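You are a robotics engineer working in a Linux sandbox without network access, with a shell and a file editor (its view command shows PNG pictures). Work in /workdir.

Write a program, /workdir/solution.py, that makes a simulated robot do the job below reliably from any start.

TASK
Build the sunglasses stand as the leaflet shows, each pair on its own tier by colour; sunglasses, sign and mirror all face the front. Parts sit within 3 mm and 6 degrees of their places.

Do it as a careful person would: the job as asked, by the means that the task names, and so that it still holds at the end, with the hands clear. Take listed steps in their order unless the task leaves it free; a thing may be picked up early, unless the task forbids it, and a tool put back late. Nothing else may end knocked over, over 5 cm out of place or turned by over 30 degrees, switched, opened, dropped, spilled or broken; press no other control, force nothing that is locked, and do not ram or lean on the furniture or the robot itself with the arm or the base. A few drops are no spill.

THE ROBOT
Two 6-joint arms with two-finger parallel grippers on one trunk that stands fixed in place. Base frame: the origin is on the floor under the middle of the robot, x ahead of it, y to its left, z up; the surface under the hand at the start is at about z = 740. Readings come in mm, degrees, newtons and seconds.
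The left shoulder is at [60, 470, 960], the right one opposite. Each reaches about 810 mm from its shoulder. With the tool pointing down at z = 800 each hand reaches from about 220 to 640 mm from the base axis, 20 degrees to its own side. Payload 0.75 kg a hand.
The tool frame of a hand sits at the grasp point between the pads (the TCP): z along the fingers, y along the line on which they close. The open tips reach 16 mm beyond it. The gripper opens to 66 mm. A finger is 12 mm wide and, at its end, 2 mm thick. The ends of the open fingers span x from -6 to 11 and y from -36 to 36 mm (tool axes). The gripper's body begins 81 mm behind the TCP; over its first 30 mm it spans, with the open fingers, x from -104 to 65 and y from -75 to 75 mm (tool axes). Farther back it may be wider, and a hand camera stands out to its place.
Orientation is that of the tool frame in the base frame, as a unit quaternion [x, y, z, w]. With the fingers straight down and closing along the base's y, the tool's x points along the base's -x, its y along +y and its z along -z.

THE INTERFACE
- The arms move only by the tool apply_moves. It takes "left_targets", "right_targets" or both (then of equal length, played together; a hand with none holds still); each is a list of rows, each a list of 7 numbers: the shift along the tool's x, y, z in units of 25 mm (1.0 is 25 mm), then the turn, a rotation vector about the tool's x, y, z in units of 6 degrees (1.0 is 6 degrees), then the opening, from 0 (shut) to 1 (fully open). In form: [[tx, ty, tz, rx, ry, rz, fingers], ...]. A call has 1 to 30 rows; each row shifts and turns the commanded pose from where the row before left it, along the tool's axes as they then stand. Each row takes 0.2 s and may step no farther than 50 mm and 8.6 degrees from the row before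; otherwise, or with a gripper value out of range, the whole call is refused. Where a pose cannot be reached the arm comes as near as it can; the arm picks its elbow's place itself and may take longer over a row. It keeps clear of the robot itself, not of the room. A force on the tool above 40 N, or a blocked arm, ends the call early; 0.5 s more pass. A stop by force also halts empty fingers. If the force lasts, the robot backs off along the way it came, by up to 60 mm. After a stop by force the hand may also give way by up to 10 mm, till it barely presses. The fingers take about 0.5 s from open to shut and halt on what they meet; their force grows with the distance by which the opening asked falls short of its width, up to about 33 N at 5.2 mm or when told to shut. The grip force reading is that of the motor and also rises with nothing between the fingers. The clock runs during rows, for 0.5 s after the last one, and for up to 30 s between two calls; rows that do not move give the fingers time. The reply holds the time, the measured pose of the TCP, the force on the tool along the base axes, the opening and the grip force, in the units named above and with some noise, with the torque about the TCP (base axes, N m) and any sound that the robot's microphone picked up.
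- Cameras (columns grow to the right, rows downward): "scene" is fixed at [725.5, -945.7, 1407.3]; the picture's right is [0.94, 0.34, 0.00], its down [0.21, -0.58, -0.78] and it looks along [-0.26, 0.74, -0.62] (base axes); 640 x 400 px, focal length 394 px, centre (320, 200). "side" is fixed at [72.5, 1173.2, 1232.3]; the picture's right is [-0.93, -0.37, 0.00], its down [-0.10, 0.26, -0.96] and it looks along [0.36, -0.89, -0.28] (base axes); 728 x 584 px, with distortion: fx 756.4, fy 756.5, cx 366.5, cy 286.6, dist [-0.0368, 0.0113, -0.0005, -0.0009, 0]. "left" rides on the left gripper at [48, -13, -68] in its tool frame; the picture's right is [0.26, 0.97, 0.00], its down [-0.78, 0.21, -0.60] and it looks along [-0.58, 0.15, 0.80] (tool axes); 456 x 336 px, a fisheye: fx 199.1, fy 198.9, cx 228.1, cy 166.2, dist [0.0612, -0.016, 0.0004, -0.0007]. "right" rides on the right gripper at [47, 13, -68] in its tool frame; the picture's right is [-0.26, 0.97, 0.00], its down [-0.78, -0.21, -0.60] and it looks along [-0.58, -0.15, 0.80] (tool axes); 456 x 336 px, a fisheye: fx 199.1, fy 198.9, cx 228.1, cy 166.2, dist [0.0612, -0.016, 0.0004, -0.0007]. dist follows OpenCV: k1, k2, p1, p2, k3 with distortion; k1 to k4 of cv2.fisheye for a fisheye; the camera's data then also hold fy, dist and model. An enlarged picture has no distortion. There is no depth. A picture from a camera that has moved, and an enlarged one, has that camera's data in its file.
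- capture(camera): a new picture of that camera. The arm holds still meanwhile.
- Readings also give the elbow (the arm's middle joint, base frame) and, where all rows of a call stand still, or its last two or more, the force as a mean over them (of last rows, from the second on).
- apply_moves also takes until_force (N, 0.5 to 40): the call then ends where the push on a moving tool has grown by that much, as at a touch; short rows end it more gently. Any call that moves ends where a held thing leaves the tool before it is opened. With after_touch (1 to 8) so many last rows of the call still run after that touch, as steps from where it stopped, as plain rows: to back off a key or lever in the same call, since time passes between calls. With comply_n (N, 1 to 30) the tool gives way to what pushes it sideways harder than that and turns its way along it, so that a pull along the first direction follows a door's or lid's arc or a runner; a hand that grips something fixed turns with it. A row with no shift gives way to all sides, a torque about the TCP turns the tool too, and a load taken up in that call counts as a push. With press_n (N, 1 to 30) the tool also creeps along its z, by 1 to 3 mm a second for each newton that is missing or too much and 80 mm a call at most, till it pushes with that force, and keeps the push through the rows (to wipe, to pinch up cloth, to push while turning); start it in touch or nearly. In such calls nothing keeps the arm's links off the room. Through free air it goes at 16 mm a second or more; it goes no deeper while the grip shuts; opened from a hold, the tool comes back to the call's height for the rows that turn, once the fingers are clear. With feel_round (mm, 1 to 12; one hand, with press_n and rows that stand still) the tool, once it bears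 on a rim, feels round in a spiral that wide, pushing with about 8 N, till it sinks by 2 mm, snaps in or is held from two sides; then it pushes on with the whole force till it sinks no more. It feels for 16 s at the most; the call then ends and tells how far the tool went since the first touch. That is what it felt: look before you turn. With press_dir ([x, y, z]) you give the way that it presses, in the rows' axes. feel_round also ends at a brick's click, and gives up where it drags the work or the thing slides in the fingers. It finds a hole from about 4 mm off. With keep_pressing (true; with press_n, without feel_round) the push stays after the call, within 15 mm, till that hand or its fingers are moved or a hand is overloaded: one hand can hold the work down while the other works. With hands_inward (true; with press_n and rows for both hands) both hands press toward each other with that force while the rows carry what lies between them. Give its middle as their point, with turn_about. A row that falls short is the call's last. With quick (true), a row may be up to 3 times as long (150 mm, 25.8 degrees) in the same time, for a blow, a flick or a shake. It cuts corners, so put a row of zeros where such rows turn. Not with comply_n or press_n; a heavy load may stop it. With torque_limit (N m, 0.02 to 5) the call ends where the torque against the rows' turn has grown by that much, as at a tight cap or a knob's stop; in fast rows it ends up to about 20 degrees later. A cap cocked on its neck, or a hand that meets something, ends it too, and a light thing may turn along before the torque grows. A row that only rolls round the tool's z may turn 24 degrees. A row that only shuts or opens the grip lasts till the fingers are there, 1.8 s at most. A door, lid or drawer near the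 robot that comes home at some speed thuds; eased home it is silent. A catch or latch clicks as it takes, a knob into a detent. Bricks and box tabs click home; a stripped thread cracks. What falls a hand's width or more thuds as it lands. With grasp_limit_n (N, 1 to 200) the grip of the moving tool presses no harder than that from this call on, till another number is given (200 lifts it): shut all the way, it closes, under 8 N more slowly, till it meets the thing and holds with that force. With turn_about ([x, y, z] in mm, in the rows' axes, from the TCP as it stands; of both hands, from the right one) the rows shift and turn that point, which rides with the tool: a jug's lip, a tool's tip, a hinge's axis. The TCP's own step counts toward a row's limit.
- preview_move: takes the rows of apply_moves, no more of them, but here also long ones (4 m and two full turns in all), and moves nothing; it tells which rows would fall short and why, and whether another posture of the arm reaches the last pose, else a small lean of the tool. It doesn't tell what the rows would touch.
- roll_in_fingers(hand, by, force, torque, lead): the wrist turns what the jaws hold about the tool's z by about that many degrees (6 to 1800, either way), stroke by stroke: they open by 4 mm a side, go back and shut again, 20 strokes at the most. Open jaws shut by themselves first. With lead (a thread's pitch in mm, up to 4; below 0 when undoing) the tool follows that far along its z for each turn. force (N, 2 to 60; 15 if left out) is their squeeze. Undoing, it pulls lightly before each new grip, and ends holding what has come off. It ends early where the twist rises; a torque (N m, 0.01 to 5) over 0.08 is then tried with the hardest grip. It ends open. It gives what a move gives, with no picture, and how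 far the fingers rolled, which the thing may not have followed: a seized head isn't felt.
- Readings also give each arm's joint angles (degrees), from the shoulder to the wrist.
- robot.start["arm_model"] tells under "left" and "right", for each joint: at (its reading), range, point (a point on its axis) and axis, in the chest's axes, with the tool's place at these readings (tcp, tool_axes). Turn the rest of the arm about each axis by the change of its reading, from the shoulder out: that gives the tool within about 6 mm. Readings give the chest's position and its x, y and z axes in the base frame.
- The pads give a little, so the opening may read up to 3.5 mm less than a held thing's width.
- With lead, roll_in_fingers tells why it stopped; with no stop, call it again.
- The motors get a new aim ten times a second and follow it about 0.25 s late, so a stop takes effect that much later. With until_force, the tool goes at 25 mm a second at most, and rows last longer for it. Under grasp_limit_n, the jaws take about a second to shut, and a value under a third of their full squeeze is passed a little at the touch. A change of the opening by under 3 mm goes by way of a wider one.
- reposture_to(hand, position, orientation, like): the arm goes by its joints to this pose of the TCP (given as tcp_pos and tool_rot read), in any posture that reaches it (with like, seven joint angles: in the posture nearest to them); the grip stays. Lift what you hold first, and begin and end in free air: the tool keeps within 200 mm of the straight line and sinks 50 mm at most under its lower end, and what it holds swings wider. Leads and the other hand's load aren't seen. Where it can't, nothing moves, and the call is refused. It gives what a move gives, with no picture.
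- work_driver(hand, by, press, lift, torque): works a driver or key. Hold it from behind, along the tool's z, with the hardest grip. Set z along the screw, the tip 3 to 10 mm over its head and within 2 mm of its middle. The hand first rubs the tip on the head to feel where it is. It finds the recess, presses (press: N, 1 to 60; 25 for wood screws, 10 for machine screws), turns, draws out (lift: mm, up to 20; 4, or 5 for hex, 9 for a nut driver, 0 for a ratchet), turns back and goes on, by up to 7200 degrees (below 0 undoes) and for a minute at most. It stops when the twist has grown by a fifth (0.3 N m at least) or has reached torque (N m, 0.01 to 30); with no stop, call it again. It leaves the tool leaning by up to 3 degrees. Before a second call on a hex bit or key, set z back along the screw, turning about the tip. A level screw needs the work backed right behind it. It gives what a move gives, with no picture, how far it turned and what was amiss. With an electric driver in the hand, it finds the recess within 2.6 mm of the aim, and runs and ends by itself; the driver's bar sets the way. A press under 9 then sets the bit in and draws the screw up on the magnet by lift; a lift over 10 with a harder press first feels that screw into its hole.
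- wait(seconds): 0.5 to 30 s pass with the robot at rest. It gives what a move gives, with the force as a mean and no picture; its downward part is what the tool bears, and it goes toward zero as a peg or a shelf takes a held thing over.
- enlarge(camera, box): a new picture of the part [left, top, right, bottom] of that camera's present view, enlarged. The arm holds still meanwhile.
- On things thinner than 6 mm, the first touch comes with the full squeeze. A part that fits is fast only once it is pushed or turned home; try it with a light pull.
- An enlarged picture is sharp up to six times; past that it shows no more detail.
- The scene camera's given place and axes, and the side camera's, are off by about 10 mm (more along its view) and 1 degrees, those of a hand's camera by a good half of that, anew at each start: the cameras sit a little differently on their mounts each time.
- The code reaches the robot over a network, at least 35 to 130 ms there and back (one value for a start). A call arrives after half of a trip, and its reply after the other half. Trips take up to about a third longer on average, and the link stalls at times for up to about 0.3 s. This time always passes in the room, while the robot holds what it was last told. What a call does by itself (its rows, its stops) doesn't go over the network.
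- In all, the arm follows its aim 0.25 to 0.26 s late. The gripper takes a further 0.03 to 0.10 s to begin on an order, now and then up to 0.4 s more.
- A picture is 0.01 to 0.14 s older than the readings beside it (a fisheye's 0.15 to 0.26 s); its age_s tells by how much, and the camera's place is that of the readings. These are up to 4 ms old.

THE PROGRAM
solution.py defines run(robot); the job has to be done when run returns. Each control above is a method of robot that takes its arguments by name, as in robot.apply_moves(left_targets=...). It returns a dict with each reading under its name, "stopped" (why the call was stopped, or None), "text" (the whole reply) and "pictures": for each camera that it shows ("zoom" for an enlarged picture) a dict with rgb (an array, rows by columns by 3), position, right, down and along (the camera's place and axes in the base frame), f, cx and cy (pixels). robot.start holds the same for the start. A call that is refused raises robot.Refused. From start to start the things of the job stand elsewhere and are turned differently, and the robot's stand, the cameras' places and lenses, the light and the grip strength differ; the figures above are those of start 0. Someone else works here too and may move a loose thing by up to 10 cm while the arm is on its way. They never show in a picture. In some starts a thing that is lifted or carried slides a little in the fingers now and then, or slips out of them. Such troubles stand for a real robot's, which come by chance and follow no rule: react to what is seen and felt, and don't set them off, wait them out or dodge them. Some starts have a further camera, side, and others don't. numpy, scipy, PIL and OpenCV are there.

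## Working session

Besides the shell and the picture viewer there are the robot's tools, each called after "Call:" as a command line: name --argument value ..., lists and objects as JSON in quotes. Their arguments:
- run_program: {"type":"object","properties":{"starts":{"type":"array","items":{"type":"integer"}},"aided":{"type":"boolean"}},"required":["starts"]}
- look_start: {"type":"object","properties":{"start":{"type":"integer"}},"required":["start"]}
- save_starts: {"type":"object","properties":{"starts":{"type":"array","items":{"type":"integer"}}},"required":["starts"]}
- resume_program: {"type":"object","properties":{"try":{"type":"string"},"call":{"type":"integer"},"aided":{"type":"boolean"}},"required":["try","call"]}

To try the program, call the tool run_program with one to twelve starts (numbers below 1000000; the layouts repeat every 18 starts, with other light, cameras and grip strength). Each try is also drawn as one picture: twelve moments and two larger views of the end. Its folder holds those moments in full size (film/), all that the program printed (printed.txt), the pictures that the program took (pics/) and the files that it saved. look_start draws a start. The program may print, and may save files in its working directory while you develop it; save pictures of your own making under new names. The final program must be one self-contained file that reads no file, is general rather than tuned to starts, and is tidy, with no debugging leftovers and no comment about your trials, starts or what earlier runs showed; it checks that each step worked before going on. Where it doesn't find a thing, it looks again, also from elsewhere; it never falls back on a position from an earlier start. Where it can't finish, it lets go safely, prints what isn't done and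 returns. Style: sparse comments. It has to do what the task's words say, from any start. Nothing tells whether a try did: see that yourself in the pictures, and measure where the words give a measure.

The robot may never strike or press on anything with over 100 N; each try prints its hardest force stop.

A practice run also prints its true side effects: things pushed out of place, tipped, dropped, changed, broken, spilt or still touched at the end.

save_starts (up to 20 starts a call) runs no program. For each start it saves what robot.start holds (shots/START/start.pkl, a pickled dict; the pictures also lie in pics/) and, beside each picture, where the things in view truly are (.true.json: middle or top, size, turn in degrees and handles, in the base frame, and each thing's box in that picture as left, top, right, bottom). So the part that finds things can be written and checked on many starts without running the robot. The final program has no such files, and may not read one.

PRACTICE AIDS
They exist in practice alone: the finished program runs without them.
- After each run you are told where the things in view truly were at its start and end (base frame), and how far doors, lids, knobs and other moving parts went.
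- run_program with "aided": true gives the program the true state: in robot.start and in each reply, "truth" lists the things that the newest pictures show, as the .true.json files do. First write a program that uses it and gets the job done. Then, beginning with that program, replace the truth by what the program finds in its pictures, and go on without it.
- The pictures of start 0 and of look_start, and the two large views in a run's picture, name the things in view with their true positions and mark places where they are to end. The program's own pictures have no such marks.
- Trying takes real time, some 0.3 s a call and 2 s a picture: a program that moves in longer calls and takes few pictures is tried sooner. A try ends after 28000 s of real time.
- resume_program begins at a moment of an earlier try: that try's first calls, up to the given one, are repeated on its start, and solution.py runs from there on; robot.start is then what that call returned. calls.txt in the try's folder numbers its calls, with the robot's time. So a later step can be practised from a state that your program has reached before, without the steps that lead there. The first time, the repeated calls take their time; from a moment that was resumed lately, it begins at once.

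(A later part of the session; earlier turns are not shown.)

```bash
cd /workdir && wc -l src/*.py
```

```text
   100 src/a_geo.py
   148 src/b_shape.py
   112 src/c_parts.py
   221 src/d_vision.py
    58 src/dbg.py
   222 src/e_arm.py
   230 src/f_world.py
   190 src/g_plan.py
   152 src/h_cell.py
   183 src/i_hands.py
   156 src/i_join.py
   241 src/j_job.py
  2013 total
```

```bash
cd /workdir && cat src/a_geo.py src/b_shape.py src/c_parts.py
```

```text
"""Builds the sunglasses stand with two arms, guided by the hand cameras."""
import itertools

import cv2
import numpy as np
from numpy.linalg import norm
from scipy.spatial.transform import Rotation

cv2.setNumThreads(1)
RNG = np.random.default_rng(0)
X, Y, Z = np.eye(3)
TABLE = 740.0


class Trouble(Exception):
    """A step that did not work."""


# ---------------------------------------------------------------- geometry (mm and degrees)

def unit(v):
    return np.asarray(v, float) / (norm(v, axis=-1, keepdims=True) + 1e-12)


def rot(v):
    return cv2.Rodrigues(np.radians(np.asarray(v, float)))[0]


def rotvec(R):
    return np.degrees(Rotation.from_matrix(R[..., :3, :3]).as_rotvec())


def spin(axis, angle):
    """Turns about the x, y or z axis (0, 1, 2), one for each angle."""
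    a, i, j = np.radians(angle), (axis + 1) % 3, (axis + 2) % 3
    R = np.zeros(np.shape(a) + (3, 3))
    R[..., axis, axis] = 1
    R[..., i, i] = R[..., j, j] = np.cos(a)
    R[..., j, i] = np.sin(a)
    R[..., i, j] = -R[..., j, i]
    return R


def pose(p=(0, 0, 0), R=np.eye(3)):
    T = np.zeros(np.broadcast_shapes(np.shape(p)[:-1], np.shape(R)[:-2]) + (4, 4))
    T[..., :3, :3], T[..., :3, 3], T[..., 3, 3] = R, p, 1
    return T


def flat(x, y, z, yaw=0):
    return pose((x, y, z), spin(2, yaw))


def inv(T):
    R = np.swapaxes(T[..., :3, :3], -1, -2)
    return pose(-(R @ T[..., :3, 3:])[..., 0], R)


def app(T, points):
    if T.ndim == 2:
        return np.asarray(points, float) @ T[:3, :3].T + T[:3, 3]
    return points @ np.swapaxes(T[..., :3, :3], -1, -2) + T[..., None, :3, 3]


def raised(T, height):
    return pose(np.multiply.outer(height, Z)) @ T


def nudge(x):
    return pose(x[:3], rot(x[3:]))


def twist(T):
    return np.r_[T[:3, 3], rotvec(T)]


def adjoint(T):
    """Carries small motions from the frame T to the frame that T is given in."""
    R = T[:3, :3]
    return np.block([[R, np.radians(np.cross(T[:3, 3], R.T).T)], [np.zeros((3, 3)), R]])


def heading(v):
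    return np.degrees(np.arctan2(v[..., 1], v[..., 0]))


def ramp(x, a, b):
    return np.clip((x - a) / (b - a), 0, 1)


def lattice(*axes):
    return np.array(list(itertools.product(*axes)), float)


def about(point, turn):
    """Turns about the upright through a point."""
    return pose(point, spin(2, turn)) @ pose(-np.asarray(point, float))


HALF_TURN = flat(0, 0, 0, 180)
from a_geo import *  #D

# ---------------------------------------------------------------- shapes

OAK, WALNUT, YELLOW, TEAL, PINK, RED, PRINT, BLANK, BLACK, WHITE, GLASS, ANY = range(12)
FIX, COUNTS = [], []  #D


def moved(solids, T):
    normals = solids[..., :3] @ T[:3, :3].T
    return np.dstack([normals, solids[..., 3] + normals @ T[:3, 3]])


class Shape:
    """A thing as edge samples to fit to pictures, spots of known tint, and boxes that hide and obstruct.
    A sample holds its point, direction, two face normals, rounding, tint and weight (below 0 within a face)."""

    def __init__(self):
        self.edges, self.spots, self.frames, self.halves, self.slack = [], [], [], [], []

    def line(self, a, b, n1, n2, radius, tint, weight=1.0, gap=2.0):
        a, b = np.array(a, float), np.array(b, float)
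        n = max(round(norm(b - a) / gap), min(8, 1 + int(norm(b - a) / 0.5)))
        n = FIX.pop(0) if FIX else n  #D
        COUNTS.append(n)  #D
        for t in (np.arange(n) + 0.5) / n:
            self.edges.append([*(a + t * (b - a)), *unit(b - a), *n1, *n2, radius, tint, weight])
        return self

    def box(self, frame, size, slack=0.3):
        self.frames.append(frame)
        self.halves.append(np.array(size) / 2)
        self.slack.append(np.ones(3) * slack)
        return self

    def patch(self, centre, u, v, normal, tint):
        steps = [np.linspace(-0.75, 0.75, int(np.clip(norm(w) / 4, 1, 7)) + 1) for w in (u, v)]
        self.spots += [[*(centre + i * u + j * v), *normal, tint] for i, j in lattice(*steps)]
        return self

    def block(self, x, y, z0, z1, sx, sy, corner, bevel, tint, plain=True):
        self.box(pose((x, y, (z0 + z1) / 2)), (sx, sy, z1 - z0), 0.25 + 0.3 * np.array([corner, corner, bevel]))
        centre, end = np.array([x, y, 0.0]), max(corner, bevel) + 0.5
        for n, t, depth, width in ((X, Y, sx, sy), (-X, Y, sx, sy), (Y, X, sy, sx), (-Y, X, sy, sx)):
            for z, up in ((z1 - bevel, Z), (z0 + bevel, -Z)):
                mid = centre + n * (depth / 2 - bevel) + Z * z
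                self.line(mid - t * (width / 2 - end), mid + t * (width / 2 - end), n, up, bevel, tint)
            if plain:
                self.patch(centre + n * depth / 2 + Z * (z0 + z1) / 2, t * width / 2, Z * (z1 - z0) / 2, n, tint)
        for z, up in ((z1, Z), (z0, -Z)):
            self.patch(centre + Z * z, X * sx / 2, Y * sy / 2, up, tint)
        for i, j in itertools.product((1, -1), repeat=2):
            foot = centre + [i * (sx / 2 - corner), j * (sy / 2 - corner), 0]
            self.line(foot + Z * (z0 + bevel + 0.5), foot + Z * (z1 - bevel - 0.5), i * X, j * Y, corner, tint)
        return self

    def tenon(self, y, z0, z1, sx, sy, tint, inset=1.3, rise=1.4):
        self.box(pose((0, y, (z0 + z1 - rise) / 2)), (sx, sy, z1 - z0 - rise))
        self.box(pose((0, y, z1 - rise)), (sx - 2 * inset, sy - 2 * inset, 2 * rise))
        ways, half = np.array([X, Y, -X, -Y]), np.array([sx, sy, 0]) / 2
        for n, t in zip(ways, np.roll(ways, -1, 0)):
            slant = unit(rise * n + inset * Z)
            for z, size, faces in ((z0, half, (n, -Z)), (z1 - rise, half, (n, slant)), (z1, half - inset, (slant, Z))):
                mid, reach = y * Y + z * Z + n * size, t * (size - 0.5)
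                self.line(mid - reach, mid + reach, *faces, 0, tint, gap=1.5)
            foot = y * Y + (n + t) * half
            self.line(foot + Z * (z0 + 0.7), foot + Z * (z1 - rise - 0.5), n, t, 0, tint, gap=1.5)
            self.patch(y * Y + n * half + Z * (z0 + z1) / 2, t * half, Z * (z1 - z0) / 2, n, tint)
        return self

    def hole(self, x, y, z, sx, sy, tint):
        for n, t, depth, width in ((X, Y, sx, sy), (-X, Y, sx, sy), (Y, X, sy, sx), (-Y, X, sy, sx)):
            mid = np.array([x, y, z]) + n * depth / 2
            self.line(mid - t * (width / 2 - 0.5), mid + t * (width / 2 - 0.5), Z, -n, 0, tint, -1.0, 1.2)
        return self

    def loop(self, points, side, face, radius, tint, weight=1.0):
        """A closed edge in an upright plane, between a flat face and the outer (1) or inner (-1) wall, or printed (0)."""
        along = unit(np.roll(points, -1, 0) - np.roll(points, 1, 0))
        for p, t in zip(points, along):
            self.edges.append([*p, *t, *(side * np.cross(Y, t) if side else face), *face, radius, tint, weight])
        return self

    def rod(self, a, b, thick, high, radius, tint, capped=False):
        a, b = np.array(a, float), np.array(b, float)
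        way = unit(b - a)
        side = unit(np.cross(Z, way))
        up = np.cross(way, side)
        self.box(pose((a + b) / 2, np.c_[way, side, up]), (norm(b - a), thick, high), 0.25 + 0.3 * radius)
        u, v = side * (thick / 2 - radius), up * (high / 2 - radius)
        for i, j in itertools.product((1, -1), repeat=2):
            self.line(a + i * u + j * v, b + i * u + j * v, i * side, j * up, radius, tint)
        self.spots += [[*p, *up, tint] for p in np.linspace(a, b, 2 + int(norm(b - a) / 12)) + up * high / 2]
        end = b - radius * way
        for i in (1, -1) if capped else ():
            self.line(end + i * u - v, end + i * u + v, i * side, way, radius, tint)
            self.line(end + i * v - u, end + i * v + u, i * up, way, radius, tint)
        return self

    def plate(self, points, thick, radius, tint):
        """An upright plate whose outline, less the rounding, runs through these points."""
        centre = points.mean(0)
        for face in (Y, -Y):
            self.loop(points + face * (thick / 2 - radius), 1, face, radius, tint)
            self.spots += [[*p, *face, tint] for p in points[::5] + face * thick / 2]
        corners = abs(points - centre)
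        for corner in (corners[np.argmax(corners @ [np.cos(t), 0, np.sin(t)])] for t in np.radians([15, 45, 62, 80])):
            self.box(pose(centre), 2 * corner + Y * (thick - 2), (0.3, thick / 2 - 1.5, 0.3))
        return self

    def solids(self, grow):
        normals = np.r_[np.eye(3), -np.eye(3)]
        return np.concatenate([moved(np.c_[normals, np.tile(half, 2)][None], frame)
                               for frame, half in zip(self.frames, self.halves + grow)])

    def holds(self, points):
        return (abs(app(inv(self.frames), points)) < self.halves[:, None]).all(2).any(0)

    def done(self, prune=True):
        E, self.frames, self.halves = np.array(self.edges), np.array(self.frames), np.array(self.halves)
        if prune:
            corner = E[:, :3] + (E[:, 6:9] + E[:, 9:12]) * E[:, 12:13]
            a, b = (self.holds(corner + s * 0.6 * (E[:, 6:9] - E[:, 9:12])) for s in (1, -1))
            buried = self.holds(corner + 0.6 * (E[:, 6:9] + E[:, 9:12]))
            foot = buried & b & ~a & (E[:, 11] < -0.99)
            E[foot, :3], E[foot, 9:12], E[foot, 12], E[foot, 14] = corner[foot], Z, 0, 0.3
            self.keep = foot | ~(a | b | buried) | (E[:, 14] < 0)  #D
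            E = E[foot | ~(a | b | buried) | (E[:, 14] < 0)]
        self.edges, self.core, self.screen = E, self.solids(-np.array(self.slack)), self.solids(0.7)
        spots = np.array(self.spots)
        self.spots = spots[~self.holds(spots[:, :3] + 0.5 * spots[:, 3:6])]
        self.corners = np.vstack([app(F, h * lattice(*[(-1, 1)] * 3)) for F, h in zip(self.frames, self.halves)])
        self.low, self.high = self.corners.min(0), self.corners.max(0)
        gaps = norm(self.corners[:, None] - self.corners * [-1, -1, 1], axis=2).min(1)
        self.plain = len(set(self.spots[:, 6])) == 1
        self.period = 180 if gaps.max() < 1 and self.plain else 360
        self.centre, self.radius = (self.low + self.high) / 2, norm(self.high - self.low) / 2
        return self


def oval(x, z, a, b, power, corner=None):
    """Evenly spaced points round an upright superellipse or, with a corner's size, a rounded oblong."""
    t = np.radians(np.arange(0.5, 361))
    half, size = np.array([a, 1, b]), np.array([corner or a, 1, corner or b])
    p = np.c_[np.cos(t), 0 * t, np.sin(t)]
    p = p / norm(p, power, axis=1, keepdims=True) * size + np.sign(p) * (half - size)
    way = np.r_[0, np.cumsum(norm(np.diff(p, axis=0), axis=1))]
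    return np.array([np.interp(np.arange(100) / 100 * way[-1], way, v) for v in p.T]).T + [x, 0, z]
from b_shape import *  #D

# ---------------------------------------------------------------- the kit (front along -y, z = 0 where a part rests)


def plinth():
    shape = Shape().block(0, 0, 0, 22, 120, 172, 10, 0.3, BLACK).hole(0, -72, 22, 81, 5.9, ANY)
    return shape.block(0, 26, 22, 36, 24, 48, 2, 0.2, WALNUT).tenon(26, 36, 74, 12, 22, WALNUT).done()


def beam():
    shape = Shape().block(0, 0, 0, 12, 28, 160, 4, 0.3, OAK).block(0, 0, 12, 24, 24, 48, 2, 0.3, OAK)
    for y in (-66, 66):
        shape.tenon(y, 12, 21.3, 18, 7, OAK)
    return shape.hole(0, 0, 24, 12.9, 22.9, OAK).done()


def temple_bar():
    shape = Shape().block(0, 0, 0, 10, 166, 24, 0.8, 0.8, OAK).hole(0, 0, 10, 18.6, 7.6, OAK)
    for x in (-79.5, 79.5):
        shape.block(x, 0, 10, 17, 7, 24, 0.8, 0.8, OAK)
    return shape.done()


def grooved_bar():
    shape = Shape().block(0, 0, 0, 10, 120, 24, 0.8, 0.8, WALNUT).hole(0, 0, 10, 18.6, 7.6, WALNUT)
    for y in (-8.8, 8.8):
        shape.block(0, y, 10, 15, 120, 6.4, 0.8, 0.8, WALNUT)
    return shape.done()


def post():
    return Shape().block(0, 0, 0, 54, 24, 48, 2, 0.2, WALNUT).tenon(0, 54, 92, 12, 22, WALNUT).done()


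def cap():
    return Shape().block(0, 0, 0, 53.5, 51.7, 37.7, 2.3, 0.1, OAK).hole(0, 0, 53.5, 36.8, 6.8, OAK).done()


def sunglasses(half, power, tint, sweep=0.0):
    shape = Shape().rod((-7, 0, half + 8), (7, 0, half + 8), 6, 8, 1.4, tint)
    for k in (-1, 1):
        rims = [oval(0, 0, 30.7 - inset, half - inset, power) for inset in (1.4, 3.3)]
        outer, inner = (p + [k * 36.5, 0, half] + sweep * np.outer(np.maximum(k * p[:, 0], 0) * p[:, 2].clip(0), Z + k * X)
                        for p in rims)
        shape.plate(outer, 6, 1.4, tint)
        for face in (Y, -Y):
            shape.loop(inner + 1.6 * face, -1, face, 1.4, tint)
        shape.rod((k * 65, 0, half + 11), (k * 71.8, 0, half + 11), 6, 10, 1.4, tint, True)
        shape.rod((k * 69.5, 3, half + 11), (k * 69.5, 96, half + 11), 3.2, 8, 1.3, tint)
        shape.rod((k * 69.5, 96, half + 11), (k * 69.5, 133, 1.5), 3.2, 8, 1.3, tint, True)
    return shape.done()


def sign():
    shape = Shape().block(0, 0, -10, 28, 80, 5, 0.2, 0.2, RED, False)
    shape.loop(oval(0, 14.5, 37.2, 11.2, 2, 0.1) - 2.6 * Y, 0, -Y, 0, RED, -1)
    for z, tint in ((1.5, RED), (7, WHITE), (22, WHITE), (27, RED)):
        shape.patch(np.array([0, -2.5, z]), 40 * X, 0.1 * Z, -Y, tint)
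    for x in (-38.7, 38.7):
        shape.patch(np.array([x, -2.5, 14]), 0.1 * X, 14 * Z, -Y, RED)
    return shape.patch(np.array([0, 2.5, 14]), 40 * X, 14 * Z, Y, RED).done()


def mirror():
    shape = Shape().plate(oval(0, 31, 49, 30, 2, 15), 6.2, 1, WALNUT).box(pose((0, 0, -5)), (36, 6, 10))
    shape.loop(oval(0, 31, 45.3, 26.2, 2, 12) - 3.1 * Y, 0, -Y, 0, WALNUT, -1)
    shape.spots += [[*p, *Z, WALNUT] for p in np.linspace((-35, 0, 62), (35, 0, 62), 8)]
    for face, tint in ((-Y, GLASS), (Y, WALNUT)):
        shape.patch(31 * Z + 3.1 * face, 40 * X, 24 * Z, face, tint)
    return shape.done()


def holder():
    return Shape().block(0, 0, 0, 18, 110.3, 80, 6, 0.5, WHITE).done()


def leaflet(width=426, height=303, lean=29.7):
    shape, board = Shape(), pose((0, 0, 2), spin(0, -lean))
    up, back = board[:3, 2], board[:3, 1]
    shape.box(board @ pose((0, 2, height / 2)), (width, 4, height)).box(pose((0, 85, 60)), (width, 60, 120))
    rim = app(board, oval(0, height / 2, width / 2, height / 2, 2, 0.1))
    for p, t in zip(rim, unit(np.roll(rim, -1, 0) - np.roll(rim, 1, 0))):
        shape.edges.append([*p, *t, *-back, *-back, 0, ANY, -1])
    shape.patch(app(board, [0, 0, height / 2]), 0.63 * width * X, 0.62 * height * up, -back, PRINT)
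    halo = app(board, oval(0, height / 2, width / 2 + 14, height / 2 + 14, 2, 10))
    shape.spots += [[*p, *-back, BLANK] for p in halo[::2] if p[2] > 0]
    return shape.done(False)


SHAPES = {"plinth": plinth(), "beam": beam(), "temple bar": temple_bar(), "grooved bar": grooved_bar(),
          "post": post(), "cap": cap(), "sign": sign(), "mirror": mirror(), "holder": holder(), "leaflet": leaflet(),
          "yellow sunglasses": sunglasses(21.5, 3.3, YELLOW), "teal sunglasses": sunglasses(20.8, 2, TEAL, 0.005),
          "pink sunglasses": sunglasses(23.2, 2, PINK)}
COUNT = {kind: 3 if kind in ("beam", "temple bar", "grooved bar", "post") else 1 for kind in SHAPES}
HOLDER_TOP = 18.0
TABS = {"sign": np.array([40, 2.5]), "mirror": np.array([18, 3])}
SLOTS = {"sign": pose((0, -25, HOLDER_TOP)), "mirror": pose((0, 25, HOLDER_TOP))}


def leaflet_steps():
    """Each step's part, the earlier step whose part takes it, its place there and how deep it goes in."""
    steps, core, top = [("plinth", 0, (0, 0, 0), 0), ("sign", 0, (0, -72, 22), 10)], 0, np.array([0, 26, 36])
    for colour in ("yellow", "teal", "pink"):
        n = len(steps)
        steps += [("beam", core, top, 38), ("temple bar", n, (0, 66, 12), 9), ("grooved bar", n, (0, -66, 12), 9),
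                  (colour + " sunglasses", n + 2, (0, 0, 10), 5), ("post", core, top + 24 * Z, 14)]
        core, top = n + 4, 54 * Z
    return steps + [("cap", core, top, 38), ("mirror", core + 1, (0, 0, 53.5), 10)]


STEPS = leaflet_steps()
```

```bash
cd /workdir && cat src/d_vision.py src/e_arm.py
```

```text
from b_shape import *  #D

# ---------------------------------------------------------------- pictures

class Picture:
    """A picture with its lens and its maps of colour, balanced on the grey table."""

    def __init__(self, shot, white=None):
        self.rgb = shot["rgb"]
        self.size = np.array(self.rgb.shape[1::-1])
        self.f, self.c = np.array([shot["f"], shot.get("fy", shot["f"])]), np.array([shot["cx"], shot["cy"]]) - 0.5
        self.dist = shot["dist"] if shot.get("model") == "fisheye" else None
        smooth = cv2.GaussianBlur(self.rgb.astype(np.float32), (0, 0), 0.7)
        log = np.log(smooth + 12)
        light, a, b = log.mean(2), log[..., 0] - log[..., 1], log[..., 1] - log[..., 2]
        if white is None:
            grey = (np.hypot(a, b) < 0.2) & (light > 4.4) & (light < 5.5)
            white = [float(np.median(v[grey])) for v in (light, a, b)] if grey.any() else [5.0, 0.0, 0.0]
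        self.white = white
        light, a, b = light - white[0], a - white[1], b - white[2]
        R, G, B = np.moveaxis(smooth * np.exp([-white[1], 0, white[2]]).astype(np.float32), 2, 0)
        self.colour = np.dstack([(R + G + B) / 3, 2.0 * (R - G), 1.6 * (G - B)])
        warm = ramp(a + b, 0.13, 0.26) * ramp(b, 0.0, 0.08) * ramp(b - a, 0.65, 0.4)
        reddish, plain = a / (abs(b) + 0.02), ramp(np.hypot(a, b), 0.22, 0.12)
        paper = cv2.morphologyEx(light, cv2.MORPH_CLOSE, np.ones((7, 7)))
        ink = (ramp(paper - light, 0.15, 0.3) * ramp(paper, -0.3, -0.1) * plain).astype(np.float32)
        inked = cv2.blur(ink, (61, 61)) > 0.015
        page = cv2.morphologyEx(light, cv2.MORPH_CLOSE, np.ones((21, 21)))
        printed = inked * ramp(page - (np.percentile(page[inked], 80) if inked.any() else 0), -0.25, -0.12)
        walnut = warm * ramp(reddish, 0.7, 0.95)
        self.tints = np.array([
            warm * ramp(reddish, 1.05, 0.8),
            walnut,
            ramp(b - a, 0.35, 0.6) * ramp(b, 0.4, 0.6),
            ramp(a, -0.2, -0.45),
            ramp(a, 0.2, 0.35) * ramp(b, -0.05, -0.15) * ramp(a, 1.2, 0.9),
            ramp(a, 0.6, 0.9) * ramp(b, 0.25, 0.1),
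            printed,
            1 - printed,
            plain * ramp(light, -0.1, -0.45),
            plain * ramp(light, -0.6, -0.2),
            1 - walnut,
            np.ones_like(a)], np.float32)

    def project(self, p):
        if self.dist is None:
            return p[..., :2] / np.maximum(p[..., 2:], 1.0) * self.f + self.c
        r = np.maximum(np.hypot(p[..., 0], p[..., 1]), 1e-9)
        t = np.arctan2(r, p[..., 2])
        return p[..., :2] * (t * np.polyval([*self.dist[::-1], 1], t * t) / r)[..., None] * self.f + self.c

    def rays(self, uv):
        return np.c_[(uv - self.c) / self.f, np.ones(len(uv))]

    def inside(self, uv, margin=3):
        return ((uv > margin) & (uv < self.size - 1 - margin)).all(-1)


def sample(layer, uv):
    uv = uv.astype(np.float32)
    return cv2.remap(layer, uv[..., 0], uv[..., 1], cv2.INTER_LINEAR, borderMode=cv2.BORDER_REPLICATE)


def hidden(points, solids):
    """Which points are cut off from the eye by convex solids, all in the camera's frame."""
    if not len(points) or not len(solids):
        return np.zeros(len(points), bool)
    planes = np.swapaxes(solids, 0, 1).astype(np.float32)
    slope = planes[..., :3] @ points.T.astype(np.float32) + 1e-12
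    meet = planes[..., 3:] / slope
    return (np.where(slope < 0, meet, 0).max(0).clip(0) < np.where(slope > 0, meet, 1).min(0).clip(max=0.996)).any(0)


def outline(shape, eye):
    """Where a shape's edges show from the eye: points, their outer sides, which are contours, which show at all."""
    E = shape.edges
    ray, n1, n2 = unit(eye - E[:, :3]), E[:, 6:9], E[:, 9:12]
    f1, f2 = (ray * n1).sum(1), (ray * n2).sum(1)
    contour = (f1 > 0) != (f2 > 0)
    side = unit(np.cross(E[:, 3:6], ray))
    side *= np.where((side * (n1 + n2)).sum(1) < 0, -1, 1)[:, None]
    points = E[:, :3] + E[:, 12:13] * np.where(contour[:, None], side, (n1 + n2) * 0.707)
    crease = (np.minimum(f1, f2) > 0.08) & (E[:, 12] < 1.4)
    grazing = (E[:, 14] < 0) & (f1 < 0.25)
    return points, side, contour, ((contour & (abs(E[:, 14]) > 0.5)) | crease) & ~grazing


class Trace:
    """Edge evidence across the visible edges of a shape at the pose T in the camera's frame."""

    def __init__(self, pic, shape, T, screens, reach, most=500):
        points, side, contour, shows = outline(shape, inv(T)[:3, 3])
        cam = app(T, points)
        uv = pic.project(cam)
        rows = np.flatnonzero(shows & pic.inside(uv) & (cam[:, 2] > 15))
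        stride = max(1, len(rows) // (2 * most))
        rows = rows[::stride]
        rows = rows[~hidden(cam[rows], np.concatenate([moved(shape.core, T), screens]))]
        self.share = stride * len(rows) / max(1, shows.sum())
        flow = np.stack([pic.project(cam[rows] + 0.1 * axis) - uv[rows] for axis in T[:3, :3].T], 2) * 10
        along = (flow @ shape.edges[rows, 3:6, None])[..., 0]
        keep = np.flatnonzero(norm(along, axis=1) > 0.25 * pic.f[0] / norm(cam[rows], axis=1))
        keep = keep[np.linspace(0, len(keep) - 1, min(most, len(keep))).astype(int)]
        rows, flow, along = rows[keep], flow[keep], unit(along[keep])
        self.n, self.uv, self.contour = len(rows), uv[rows], contour[rows]
        self.rows = rows  #D
        if not self.n:
            return
        tint, weight = shape.edges[rows, 13].astype(int), shape.edges[rows, 14]
        normal = along[:, ::-1] * [1, -1]
        pull = (normal[:, None] @ flow)[:, 0]
        outward = np.where((pull * side[rows]).sum(1) < 0, -1, 1)[:, None]
        normal, pull = normal * outward, pull * outward
        self.normal = normal  #D
        self.slope = np.c_[pull, np.radians(np.cross(points[rows], pull))]
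        self.weight = abs(weight) * np.where(self.contour | (weight < 0), 1, 0.5)

        steps = np.arange(-reach - 3, reach + 4)
        grid = self.uv[:, None] + steps[:, None] * normal[:, None]
        a, b, c = (sample(pic.colour, grid + k * along[:, None]) for k in (-1.5, 0, 1.5))
        mean = (a + b + c) / 3
        step = norm(mean[:, 4:-2] - mean[:, 2:-4], axis=2)
        contrast = np.maximum(step - 0.8 * norm(a - c, axis=2)[:, 3:-3], 0) / (mean[:, 3:-3, 0] + 25)
        dye = np.zeros(grid.shape[:2], np.float32)
        for k in np.unique(tint):
            dye[tint == k] = sample(pic.tints[k], grid[tint == k])
        inner, outer = np.maximum(dye[:, :-6], dye[:, 1:-5]), dye[:, 6:]
        rim = (self.contour & (weight > 0.5) & (tint != ANY))[:, None]
        suits = np.where(rim, inner * (1 - 0.45 * outer), np.maximum(inner, outer))
        strength = contrast / (contrast + 0.08) * (0.12 + 0.88 * suits) * pic.inside(grid[:, 3:-3], 1)
        peak = (step[:, 1:-1] >= step[:, :-2]) & (step[:, 1:-1] > step[:, 2:])
        curve = np.minimum(step[:, :-2] - 2 * step[:, 1:-1] + step[:, 2:], -1e-6)
        spot, value = peak * (steps[4:-4] + 0.5 * (step[:, :-2] - step[:, 2:]) / curve), peak * strength[:, 1:-1]
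        best = np.argsort(-value, axis=1)[:, :5]
        self.spot, self.value = np.take_along_axis(spot, best, 1), np.take_along_axis(value, best, 1)

    def match(self, shift, sigma):
        """Each sample's distance to its likeliest edge, and its weight."""
        gap = self.spot - shift[:, None]
        w = self.value ** 2 * np.exp(-0.5 * (gap / sigma) ** 2)
        total = w.sum(1)
        return (w * gap).sum(1) / (total + 1e-9), self.weight * total / (total + 0.08)

    def score(self, shift):
        """The mean support of the edges, and that of the edges which fix the worst supported direction."""
        support = (self.value * np.exp(-0.5 * (self.spot - shift[:, None]) ** 2)).max(1)
        weights = self.weight * (unit(self.slope[:, :3]) ** 4).T
        return support @ self.weight / self.weight.sum(), ((weights @ support + 2) / (weights.sum(1) + 4)).min()


def fill(pic, shape, T, screens):
    """How much of what should show of a shape has the right tint."""
    spots = shape.spots[(unit(inv(T)[:3, 3] - shape.spots[:, :3]) * shape.spots[:, 3:6]).sum(1) > 0.2]
    cam = app(T, spots[:, :3])
    uv = pic.project(cam)
    shows = pic.inside(uv) & (cam[:, 2] > 15) & ~hidden(cam, np.concatenate([moved(shape.core, T), screens]))
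    u, v = np.rint(uv[shows]).astype(int).T
    return (pic.tints[spots[shows, 6].astype(int), v, u].sum() + 1.5) / (shows.sum() + 2)


class Fit:
    """A shape's pose fitted to a picture's edges, from the guess T with covariance cov in the shape's frame."""

    def __init__(self, pic, shape, T, cov, screens):
        self.good = self.score = self.weakest = self.fill = self.facing = self.n = self.share = self.strain = 0
        self.root = np.linalg.cholesky(cov)

        def trace(v, reach, most):
            return Trace(pic, shape, T @ nudge(self.root @ v), screens, reach, most)

        v = np.zeros(6)
        first = trace(v, 2, 60)
        self.expected = first.share
        if first.n < 8:
            return
        reach = int(np.clip(2.5 * np.percentile(norm(first.slope @ self.root, axis=1), 75), 5, 70))
        ranked = []
        for start in [v] + (self.starts(trace(v, reach, 220), reach) if reach > 6 else []):
            tr = trace(start, 10, 220)
            if tr.n >= 8:
                end, (score, weakest) = self.settle(tr, start, (4, 3, 2, 2, 1.5, 1, 1) if reach > 6 else (2.5, 2, 1.5, 1, 1))
                ranked.append(((0.75 * score + 0.25 * weakest) * min(1, tr.n / 30) - 0.004 * end @ end, end))
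        v = max(ranked, key=lambda r: r[0])[1] if ranked else v
        for sigmas in ((2, 1.5, 1, 1), (1, 0.8, 0.8, 0.8)):
            tr = trace(v, 6, 500)
            if tr.n < 8:
                return
            v, scores = self.settle(tr, v, sigmas)
        self.T, self.n, self.share, self.strain = T @ nudge(self.root @ v), tr.n, tr.share, norm(v)
        self.score, self.weakest, self.fill = *scores, fill(pic, shape, self.T, screens)
        self.facing = self.fill - fill(pic, shape, self.T @ HALF_TURN, screens)
        self.good = self.score > max(0.3, 0.08 * self.strain) and self.weakest > 0.15 and self.fill > 0.3 and self.n > 25
        self.trace = tr  #D

    def starts(self, tr, reach):
        slope, blur, grid = tr.slope @ self.root, max(1.5, reach / 12), np.arange(-reach, reach + 1)
        table = (tr.value[:, None] * np.exp(-0.5 * ((tr.spot[:, None] - grid[:, None]) / blur) ** 2)).max(2)
        table = np.pad(table * tr.weight[:, None], ((0, 0), (1, 1))).astype(np.float32)
        cloud = RNG.normal(size=(1500, 6)) * RNG.uniform(0.3, 1.3, (1500, 1))
        for jitter in (0.3, 0.12, 0):
            index = np.clip(np.rint(cloud @ slope.T).astype(int) + reach + 1, 0, 2 * reach + 2)
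            cloud = cloud[np.argsort(0.004 * tr.n * (cloud ** 2).sum(1) - table[np.arange(tr.n), index].sum(1))]
            if jitter:
                cloud = np.repeat(cloud[:100], 15, 0)
                cloud += jitter * RNG.normal(size=cloud.shape) * (np.arange(1500) % 15 > 0)[:, None]
        starts = []
        for v in cloud[:300]:
            if len(starts) < 4 and all(norm(slope @ (v - s)) > 1.5 * blur * np.sqrt(tr.n) for s in starts):
                starts.append(v)
        return starts

    def settle(self, tr, v, sigmas):
        slope, d = tr.slope @ self.root, np.zeros(6)
        for sigma in sigmas:
            gap, w = tr.match(slope @ d, sigma)
            w = w * 0.2 / sigma ** 2
            d = d + np.linalg.solve((slope.T * w) @ slope + np.eye(6), (slope.T * w) @ gap - v - d)
        gap, w = tr.match(slope @ d, sigmas[-1])
        weighted = tr.slope.T * w * 0.2 / sigmas[-1] ** 2
        self.info, self.pull = weighted @ tr.slope, weighted @ gap
        return v + d, tr.score(slope @ d)
from d_vision import *  #D
import dbg  #D

# ---------------------------------------------------------------- arms

JOINTS = [0, 1, 3, 4, 5, 6]
OFFSET, FLEX, BASE, LOCAL, MOUNT = slice(0, 6), slice(6, 12), slice(12, 18), slice(18, 24), slice(24, 30)
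CALIBRATION = 30
LOCAL_DOUBT = np.array([1.0, 1.0, 1.0, 0.17, 0.17, 0.17])
FRICTION, DRAG = np.array([0.12, 0.15, 0.3, 0.1, 0.15, 0.12]), np.array([0, 0.085, 0, 0, 0, 0])
GIVE = np.array([0.16, 0.16, 0.145, 0.5, 0.5, 0.5])
OPEN, PINCH = 66.0, np.array([3.3, 0, 12])


def camera_pose(shot):
    axes = np.array([shot["right"], shot["down"], shot["along"]]).T
    return pose(shot["position"], Rotation.from_matrix(axes).as_matrix())


def fingers(width, top=-14.0):
    """The two tapering fingers in the tool's frame."""
    shape, solids = Shape(), []
    for side in (-1, 1):
        tip = np.array([[-1.65, 0, 16], [8.35, 0, 16], [8.35, 1.67, 16], [-1.65, 1.67, 16]])
        root = np.array([[-12.2, 2.9, -14], [14.3, 2.9, -14], [14.3, 14.9, -14], [-12.2, 14.9, -14]])
        tip, root = ((ring + Y * width / 2) * [1, side, 1] for ring in (tip, tip + (root - tip) * (16 - top) / 30))
        normals = side * unit(np.cross(root - tip, np.roll(tip, -1, 0) - tip))
        for i in range(4):
            shape.line(tip[i], root[i], normals[i - 1], normals[i], 0, BLACK, gap=0.7)
            shape.line(tip[i], tip[(i + 1) % 4], normals[i], Z, 0, BLACK, gap=0.7)
        solids.append(np.r_[np.c_[normals, (normals * tip).sum(1)], [[0, 0, 1, 16], [0, 0, -1, -top]]])
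    shape.edges, shape.spots, shape.centre = np.array(shape.edges), np.zeros((0, 7)), np.zeros(3)
    shape.core, shape.screen = np.array(solids) - [0, 0, 0, 0.2], np.array(solids) + [0, 0, 0, 0.8]
    return shape


class Arm:
    """One arm: its kinematics, as read and as calibrated, and its moves."""

    def __init__(self, robot, name):
        self.robot, self.name, self.side = robot, name, 1 if name == "left" else -1
        model = robot.start["arm_model"][name]
        points, at = np.array(model["point"]), model["at"]
        upper = (points[3] - points[1]) @ spin(2, heading(points[5] - points[1])) @ spin(1, at[1])
        self.shoulder, self.limits = points[1] + robot.start["chest position"], np.array(model["range"])[JOINTS]
        self.crook = np.degrees(np.arctan2(upper[0], upper[2]))
        self.lengths = norm(upper), norm(points[5] - points[3]), norm(model["tcp"] - points[5])
        self.cal, self.held, self.opening = np.zeros(CALIBRATION), None, OPEN
        self.read(robot.start)
        self.strain, self.bias = np.zeros(6), np.zeros(6)
        self.command, self.adrift = self.aim(self.q, 0), True
        self.lens = robot.start["pictures"][name]
        self.mount = inv(self.fk(self.q)) @ camera_pose(self.lens)
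        self.white = Picture(self.lens).white

    def chain(self, q):
        """The tool's pose, and each joint's place and axis."""
        q = np.moveaxis(np.asarray(q, float), -1, 0)
        waist = spin(2, q[0])
        elbow = self.shoulder + self.lengths[0] * (waist @ spin(1, q[1] + self.crook))[..., 2]
        fore = waist @ spin(1, q[1] + q[2] - 90) @ spin(0, q[3])
        wrist = elbow + self.lengths[1] * fore[..., 0]
        R = fore @ spin(1, q[4] + 90) @ spin(2, q[5])
        shoulder = np.broadcast_to(self.shoulder, elbow.shape)
        axes = waist[..., 2], waist[..., 1], waist[..., 1], fore[..., 0], fore[..., 1], R[..., 2]
        places = shoulder, shoulder, elbow, wrist, wrist, wrist
        return pose(wrist + self.lengths[2] * R[..., 2], R), np.stack(places, -2), np.stack(axes, -2)

    def fk(self, q):
        return self.chain(q)[0]

    def ik(self, T):
        a, b, c = self.lengths
        wrist = T[..., :3, 3] - c * T[..., :3, 2] - self.shoulder
        far = norm(wrist, axis=-1)
        rise = np.degrees(np.arccos(wrist[..., 2] / far))
        lean, bend = (np.degrees(np.arccos(np.clip(v, -1, 1))) for v in (
            (a * a + far * far - b * b) / (2 * a * far), (far * far - a * a - b * b) / (2 * a * b)))
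        q = [heading(wrist), rise - lean - self.crook, bend + self.crook]
        R = np.swapaxes(spin(2, q[0]) @ spin(1, q[1] + q[2] - 90), -1, -2) @ T[..., :3, :3]
        wrist_angles = np.degrees([np.arctan2(R[..., 1, 2], -R[..., 2, 2]), np.arccos(np.clip(R[..., 0, 2], -1, 1)),
                                   np.arctan2(R[..., 0, 1], -R[..., 0, 0])])
        return np.stack([*q, *wrist_angles], -1)

    def weight(self, q):
        """The torque of the arm's own weight on each joint, in N m."""
        T, places, axes = self.chain(q)
        elbow, wrist, tcp = places[..., 2, :], places[..., 3, :], T[..., :3, 3]
        loads = ((7.8, 0.3 * self.shoulder + 0.7 * elbow, 1), (3.1, 0.65 * elbow + 0.35 * wrist, 2),
                 (4.0, 0.2 * elbow + 0.8 * wrist, 3), (7.6, 0.6 * wrist + 0.4 * tcp, 4))
        return sum((np.cross(centre[..., None, :] - places, -load * Z) * axes).sum(-1) * (np.arange(6) <= joint)
                   for load, centre, joint in loads) / 1000

    def error(self, q):
        return self.cal[OFFSET] + self.cal[FLEX] * self.weight(q)

    def footing(self):
        return pose(self.shoulder) @ nudge(self.cal[BASE]) @ pose(-self.shoulder)

    def tool(self, q=None):
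        """Where the tool truly is when the joints read q."""
        q = self.q if q is None else q
        return self.footing() @ self.fk(q + self.error(q)) @ nudge(self.cal[LOCAL])

    def joints(self, T):
        """What the joints read when the tool truly is at T."""
        q = self.ik(inv(self.footing()) @ T @ inv(nudge(self.cal[LOCAL])))
        return q - self.error(q - self.cal[OFFSET])

    def eye(self):
        return self.mount @ nudge(self.cal[MOUNT])

    def camera(self):
        return self.tool() @ self.eye()

    def sensitivity(self):
        """How the camera moves in the base frame with each number of the calibration."""
        T, places, axes = self.chain(self.q + self.error(self.q))
        turns = np.r_[np.radians(np.cross(places, axes)).T, axes.T]
        return np.c_[turns, turns * self.weight(self.q), adjoint(pose(self.shoulder)), adjoint(T),
                     adjoint(T @ self.mount)]

    def ease(self, q):
        """How far, in degrees, a posture is from the joints' ends, a stretched elbow and a straight wrist."""
        low = np.maximum(self.limits[:, 0], [-100, -90, self.crook + 18, -125, 14, -180])
        return np.minimum(q - low, np.minimum(self.limits[:, 1], [100, 90, 168, 125, 124, 180]) - q).min(-1)

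    def read(self, reply):
        R = Rotation.from_quat(reply[self.name + "_tool_rot"]).as_matrix()
        self.q = self.ik(pose(reply[self.name + "_tcp_pos"], R))
        self.width, self.force = reply[self.name + "_grip_width"], np.array(reply[self.name + "_force"])

    def play(self, commands, rest=1, **options):
        """Sends the command through these joint angles, each at its pace; tells why it was stopped, if it was."""
        rows, here, q = [], self.fk(self.command), self.command
        for goal, pace in commands:
            way = self.fk(np.linspace(q, goal, 9))
            steps = inv(way[:-1]) @ way[1:]
            size = 8 * max(norm(steps[:, :3, 3], axis=1).max() / 44, norm(rotvec(steps), axis=1).max() / 7.6)
            for T in self.fk(np.linspace(q, goal, int(size / pace) + 2)[1:]):
                rows.append([*(twist(inv(here) @ T) / [25, 25, 25, 6, 6, 6]), self.opening / OPEN])
                here = T
            q = goal
        rows += [[0, 0, 0, 0, 0, 0, self.opening / OPEN]] * rest
        for i in range(0, len(rows), 30):
            targets = {self.name + "_targets": np.array(rows[i:i + 30]).tolist()}
            reply = self.robot.apply_moves(**targets, **options)
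            self.read(reply)
            if reply["stopped"] or "short" in reply["text"]:
                print("STOP", reply["stopped"], [s for s in reply["text"].split("\n") if "short" in s])  #D
                self.adrift = True
            if reply["stopped"]:
                self.command = self.aim(self.q, 0)
                return reply["stopped"]
        self.command = q
        return None

    def anchor(self):
        """Rows only shift the command, so it is set outright whenever it is not known."""
        T, self.adrift = self.fk(self.command), False
        try:
            self.read(self.robot.reposture_to(hand=self.name, position=T[:3, 3].tolist(),
                                              orientation=Rotation.from_matrix(T[:3, :3]).as_quat().tolist(),
                                              like=np.insert(self.command, 2, 0).tolist()))
        except self.robot.Refused:
            self.adrift = True

    def aim(self, q, strain):
        """The command that brings the readings to q, against each joint's sag and friction."""
        load = self.weight(q)
        return q + self.bias - GIVE * load + (FRICTION + DRAG * abs(load)) * strain

    def move(self, path, pace=1.0, push=None):
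        """Moves the readings through these postures; with push, in touch, it ends bearing down with so many newtons."""
        commands, q, strain = [], self.q, self.strain
        start, sent = self.q, self.command  #D
        for goal in path:
            wanted = np.where(abs(goal - q) > 0.06, np.sign(goal - q), strain)
            if (wanted != strain)[1:3].any() and (pace < 1 or not commands):
                commands.append((self.aim(q, np.where(wanted == strain, wanted, 0.7 * wanted)), max(pace, 0.5)))
            commands.append((self.aim(goal, wanted), pace))
            before, q, strain = q, goal, wanted
        if push:
            T, places, axes = self.chain(q)
            torque = (np.cross(T[:3, 3] - places, -push * Z) * axes).sum(1) / 1000
            commands.append((self.aim(q, strain) + GIVE * torque, pace))
        stopped = self.play(commands)
        went = self.q - before
        self.strain = np.where(abs(went) > 0.25, np.sign(went), strain)
        if push is None and not stopped:
            self.bias += (0.7 if self.adrift else 0.25) * (self.command - self.aim(self.q, self.strain))
        dbg.moved(self, start, sent, path)  #D
        return stopped

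    def relax(self):
        self.strain = np.zeros(6)
        self.play([(self.aim(self.q, 0), 0.5)])

    def jaws(self, opening, **options):
        self.opening = opening
        return self.play([], rest=2, **options)

    def zoom(self, points, margin=0.04):
        """An enlarged picture that shows these points of the base frame."""
        cam = app(inv(self.camera()), points)
        xy = np.clip(cam[:, :2] / np.maximum(cam[:, 2:], 1), [-1.3, -1.05], [1.3, 1.0])
        low, high = xy.min(0) - margin, xy.max(0) + margin
        rim = lattice(*np.linspace(low, high, 5).T)
        lens = self.lens
        K = np.array([[lens["f"], 0, lens["cx"]], [0, lens["fy"], lens["cy"]], [0, 0, 1]])
        uv = cv2.fisheye.distortPoints(rim[None], K, np.array(lens["dist"]))[0].reshape(5, 5, 2)
        box = [uv[0, :, 0].max(), uv[:, 0, 1].max(), uv[-1, :, 0].min(), uv[:, -1, 1].min()]
        return self.enlarge(box)

    def enlarge(self, box):
        size = np.array(self.lens["rgb"].shape[1::-1])
        low = np.clip(box[:2], 0, size - 60)
        box = np.r_[low, np.clip(box[2:], low + 60, size)]
        shot = self.robot.enlarge(camera=self.name, box=[int(v) for v in box])["pictures"]["zoom"]
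        self.q = self.ik(camera_pose(shot) @ inv(self.mount))
        dbg.SHOT[0] += 1  #D
        return Picture(shot, self.white)
```

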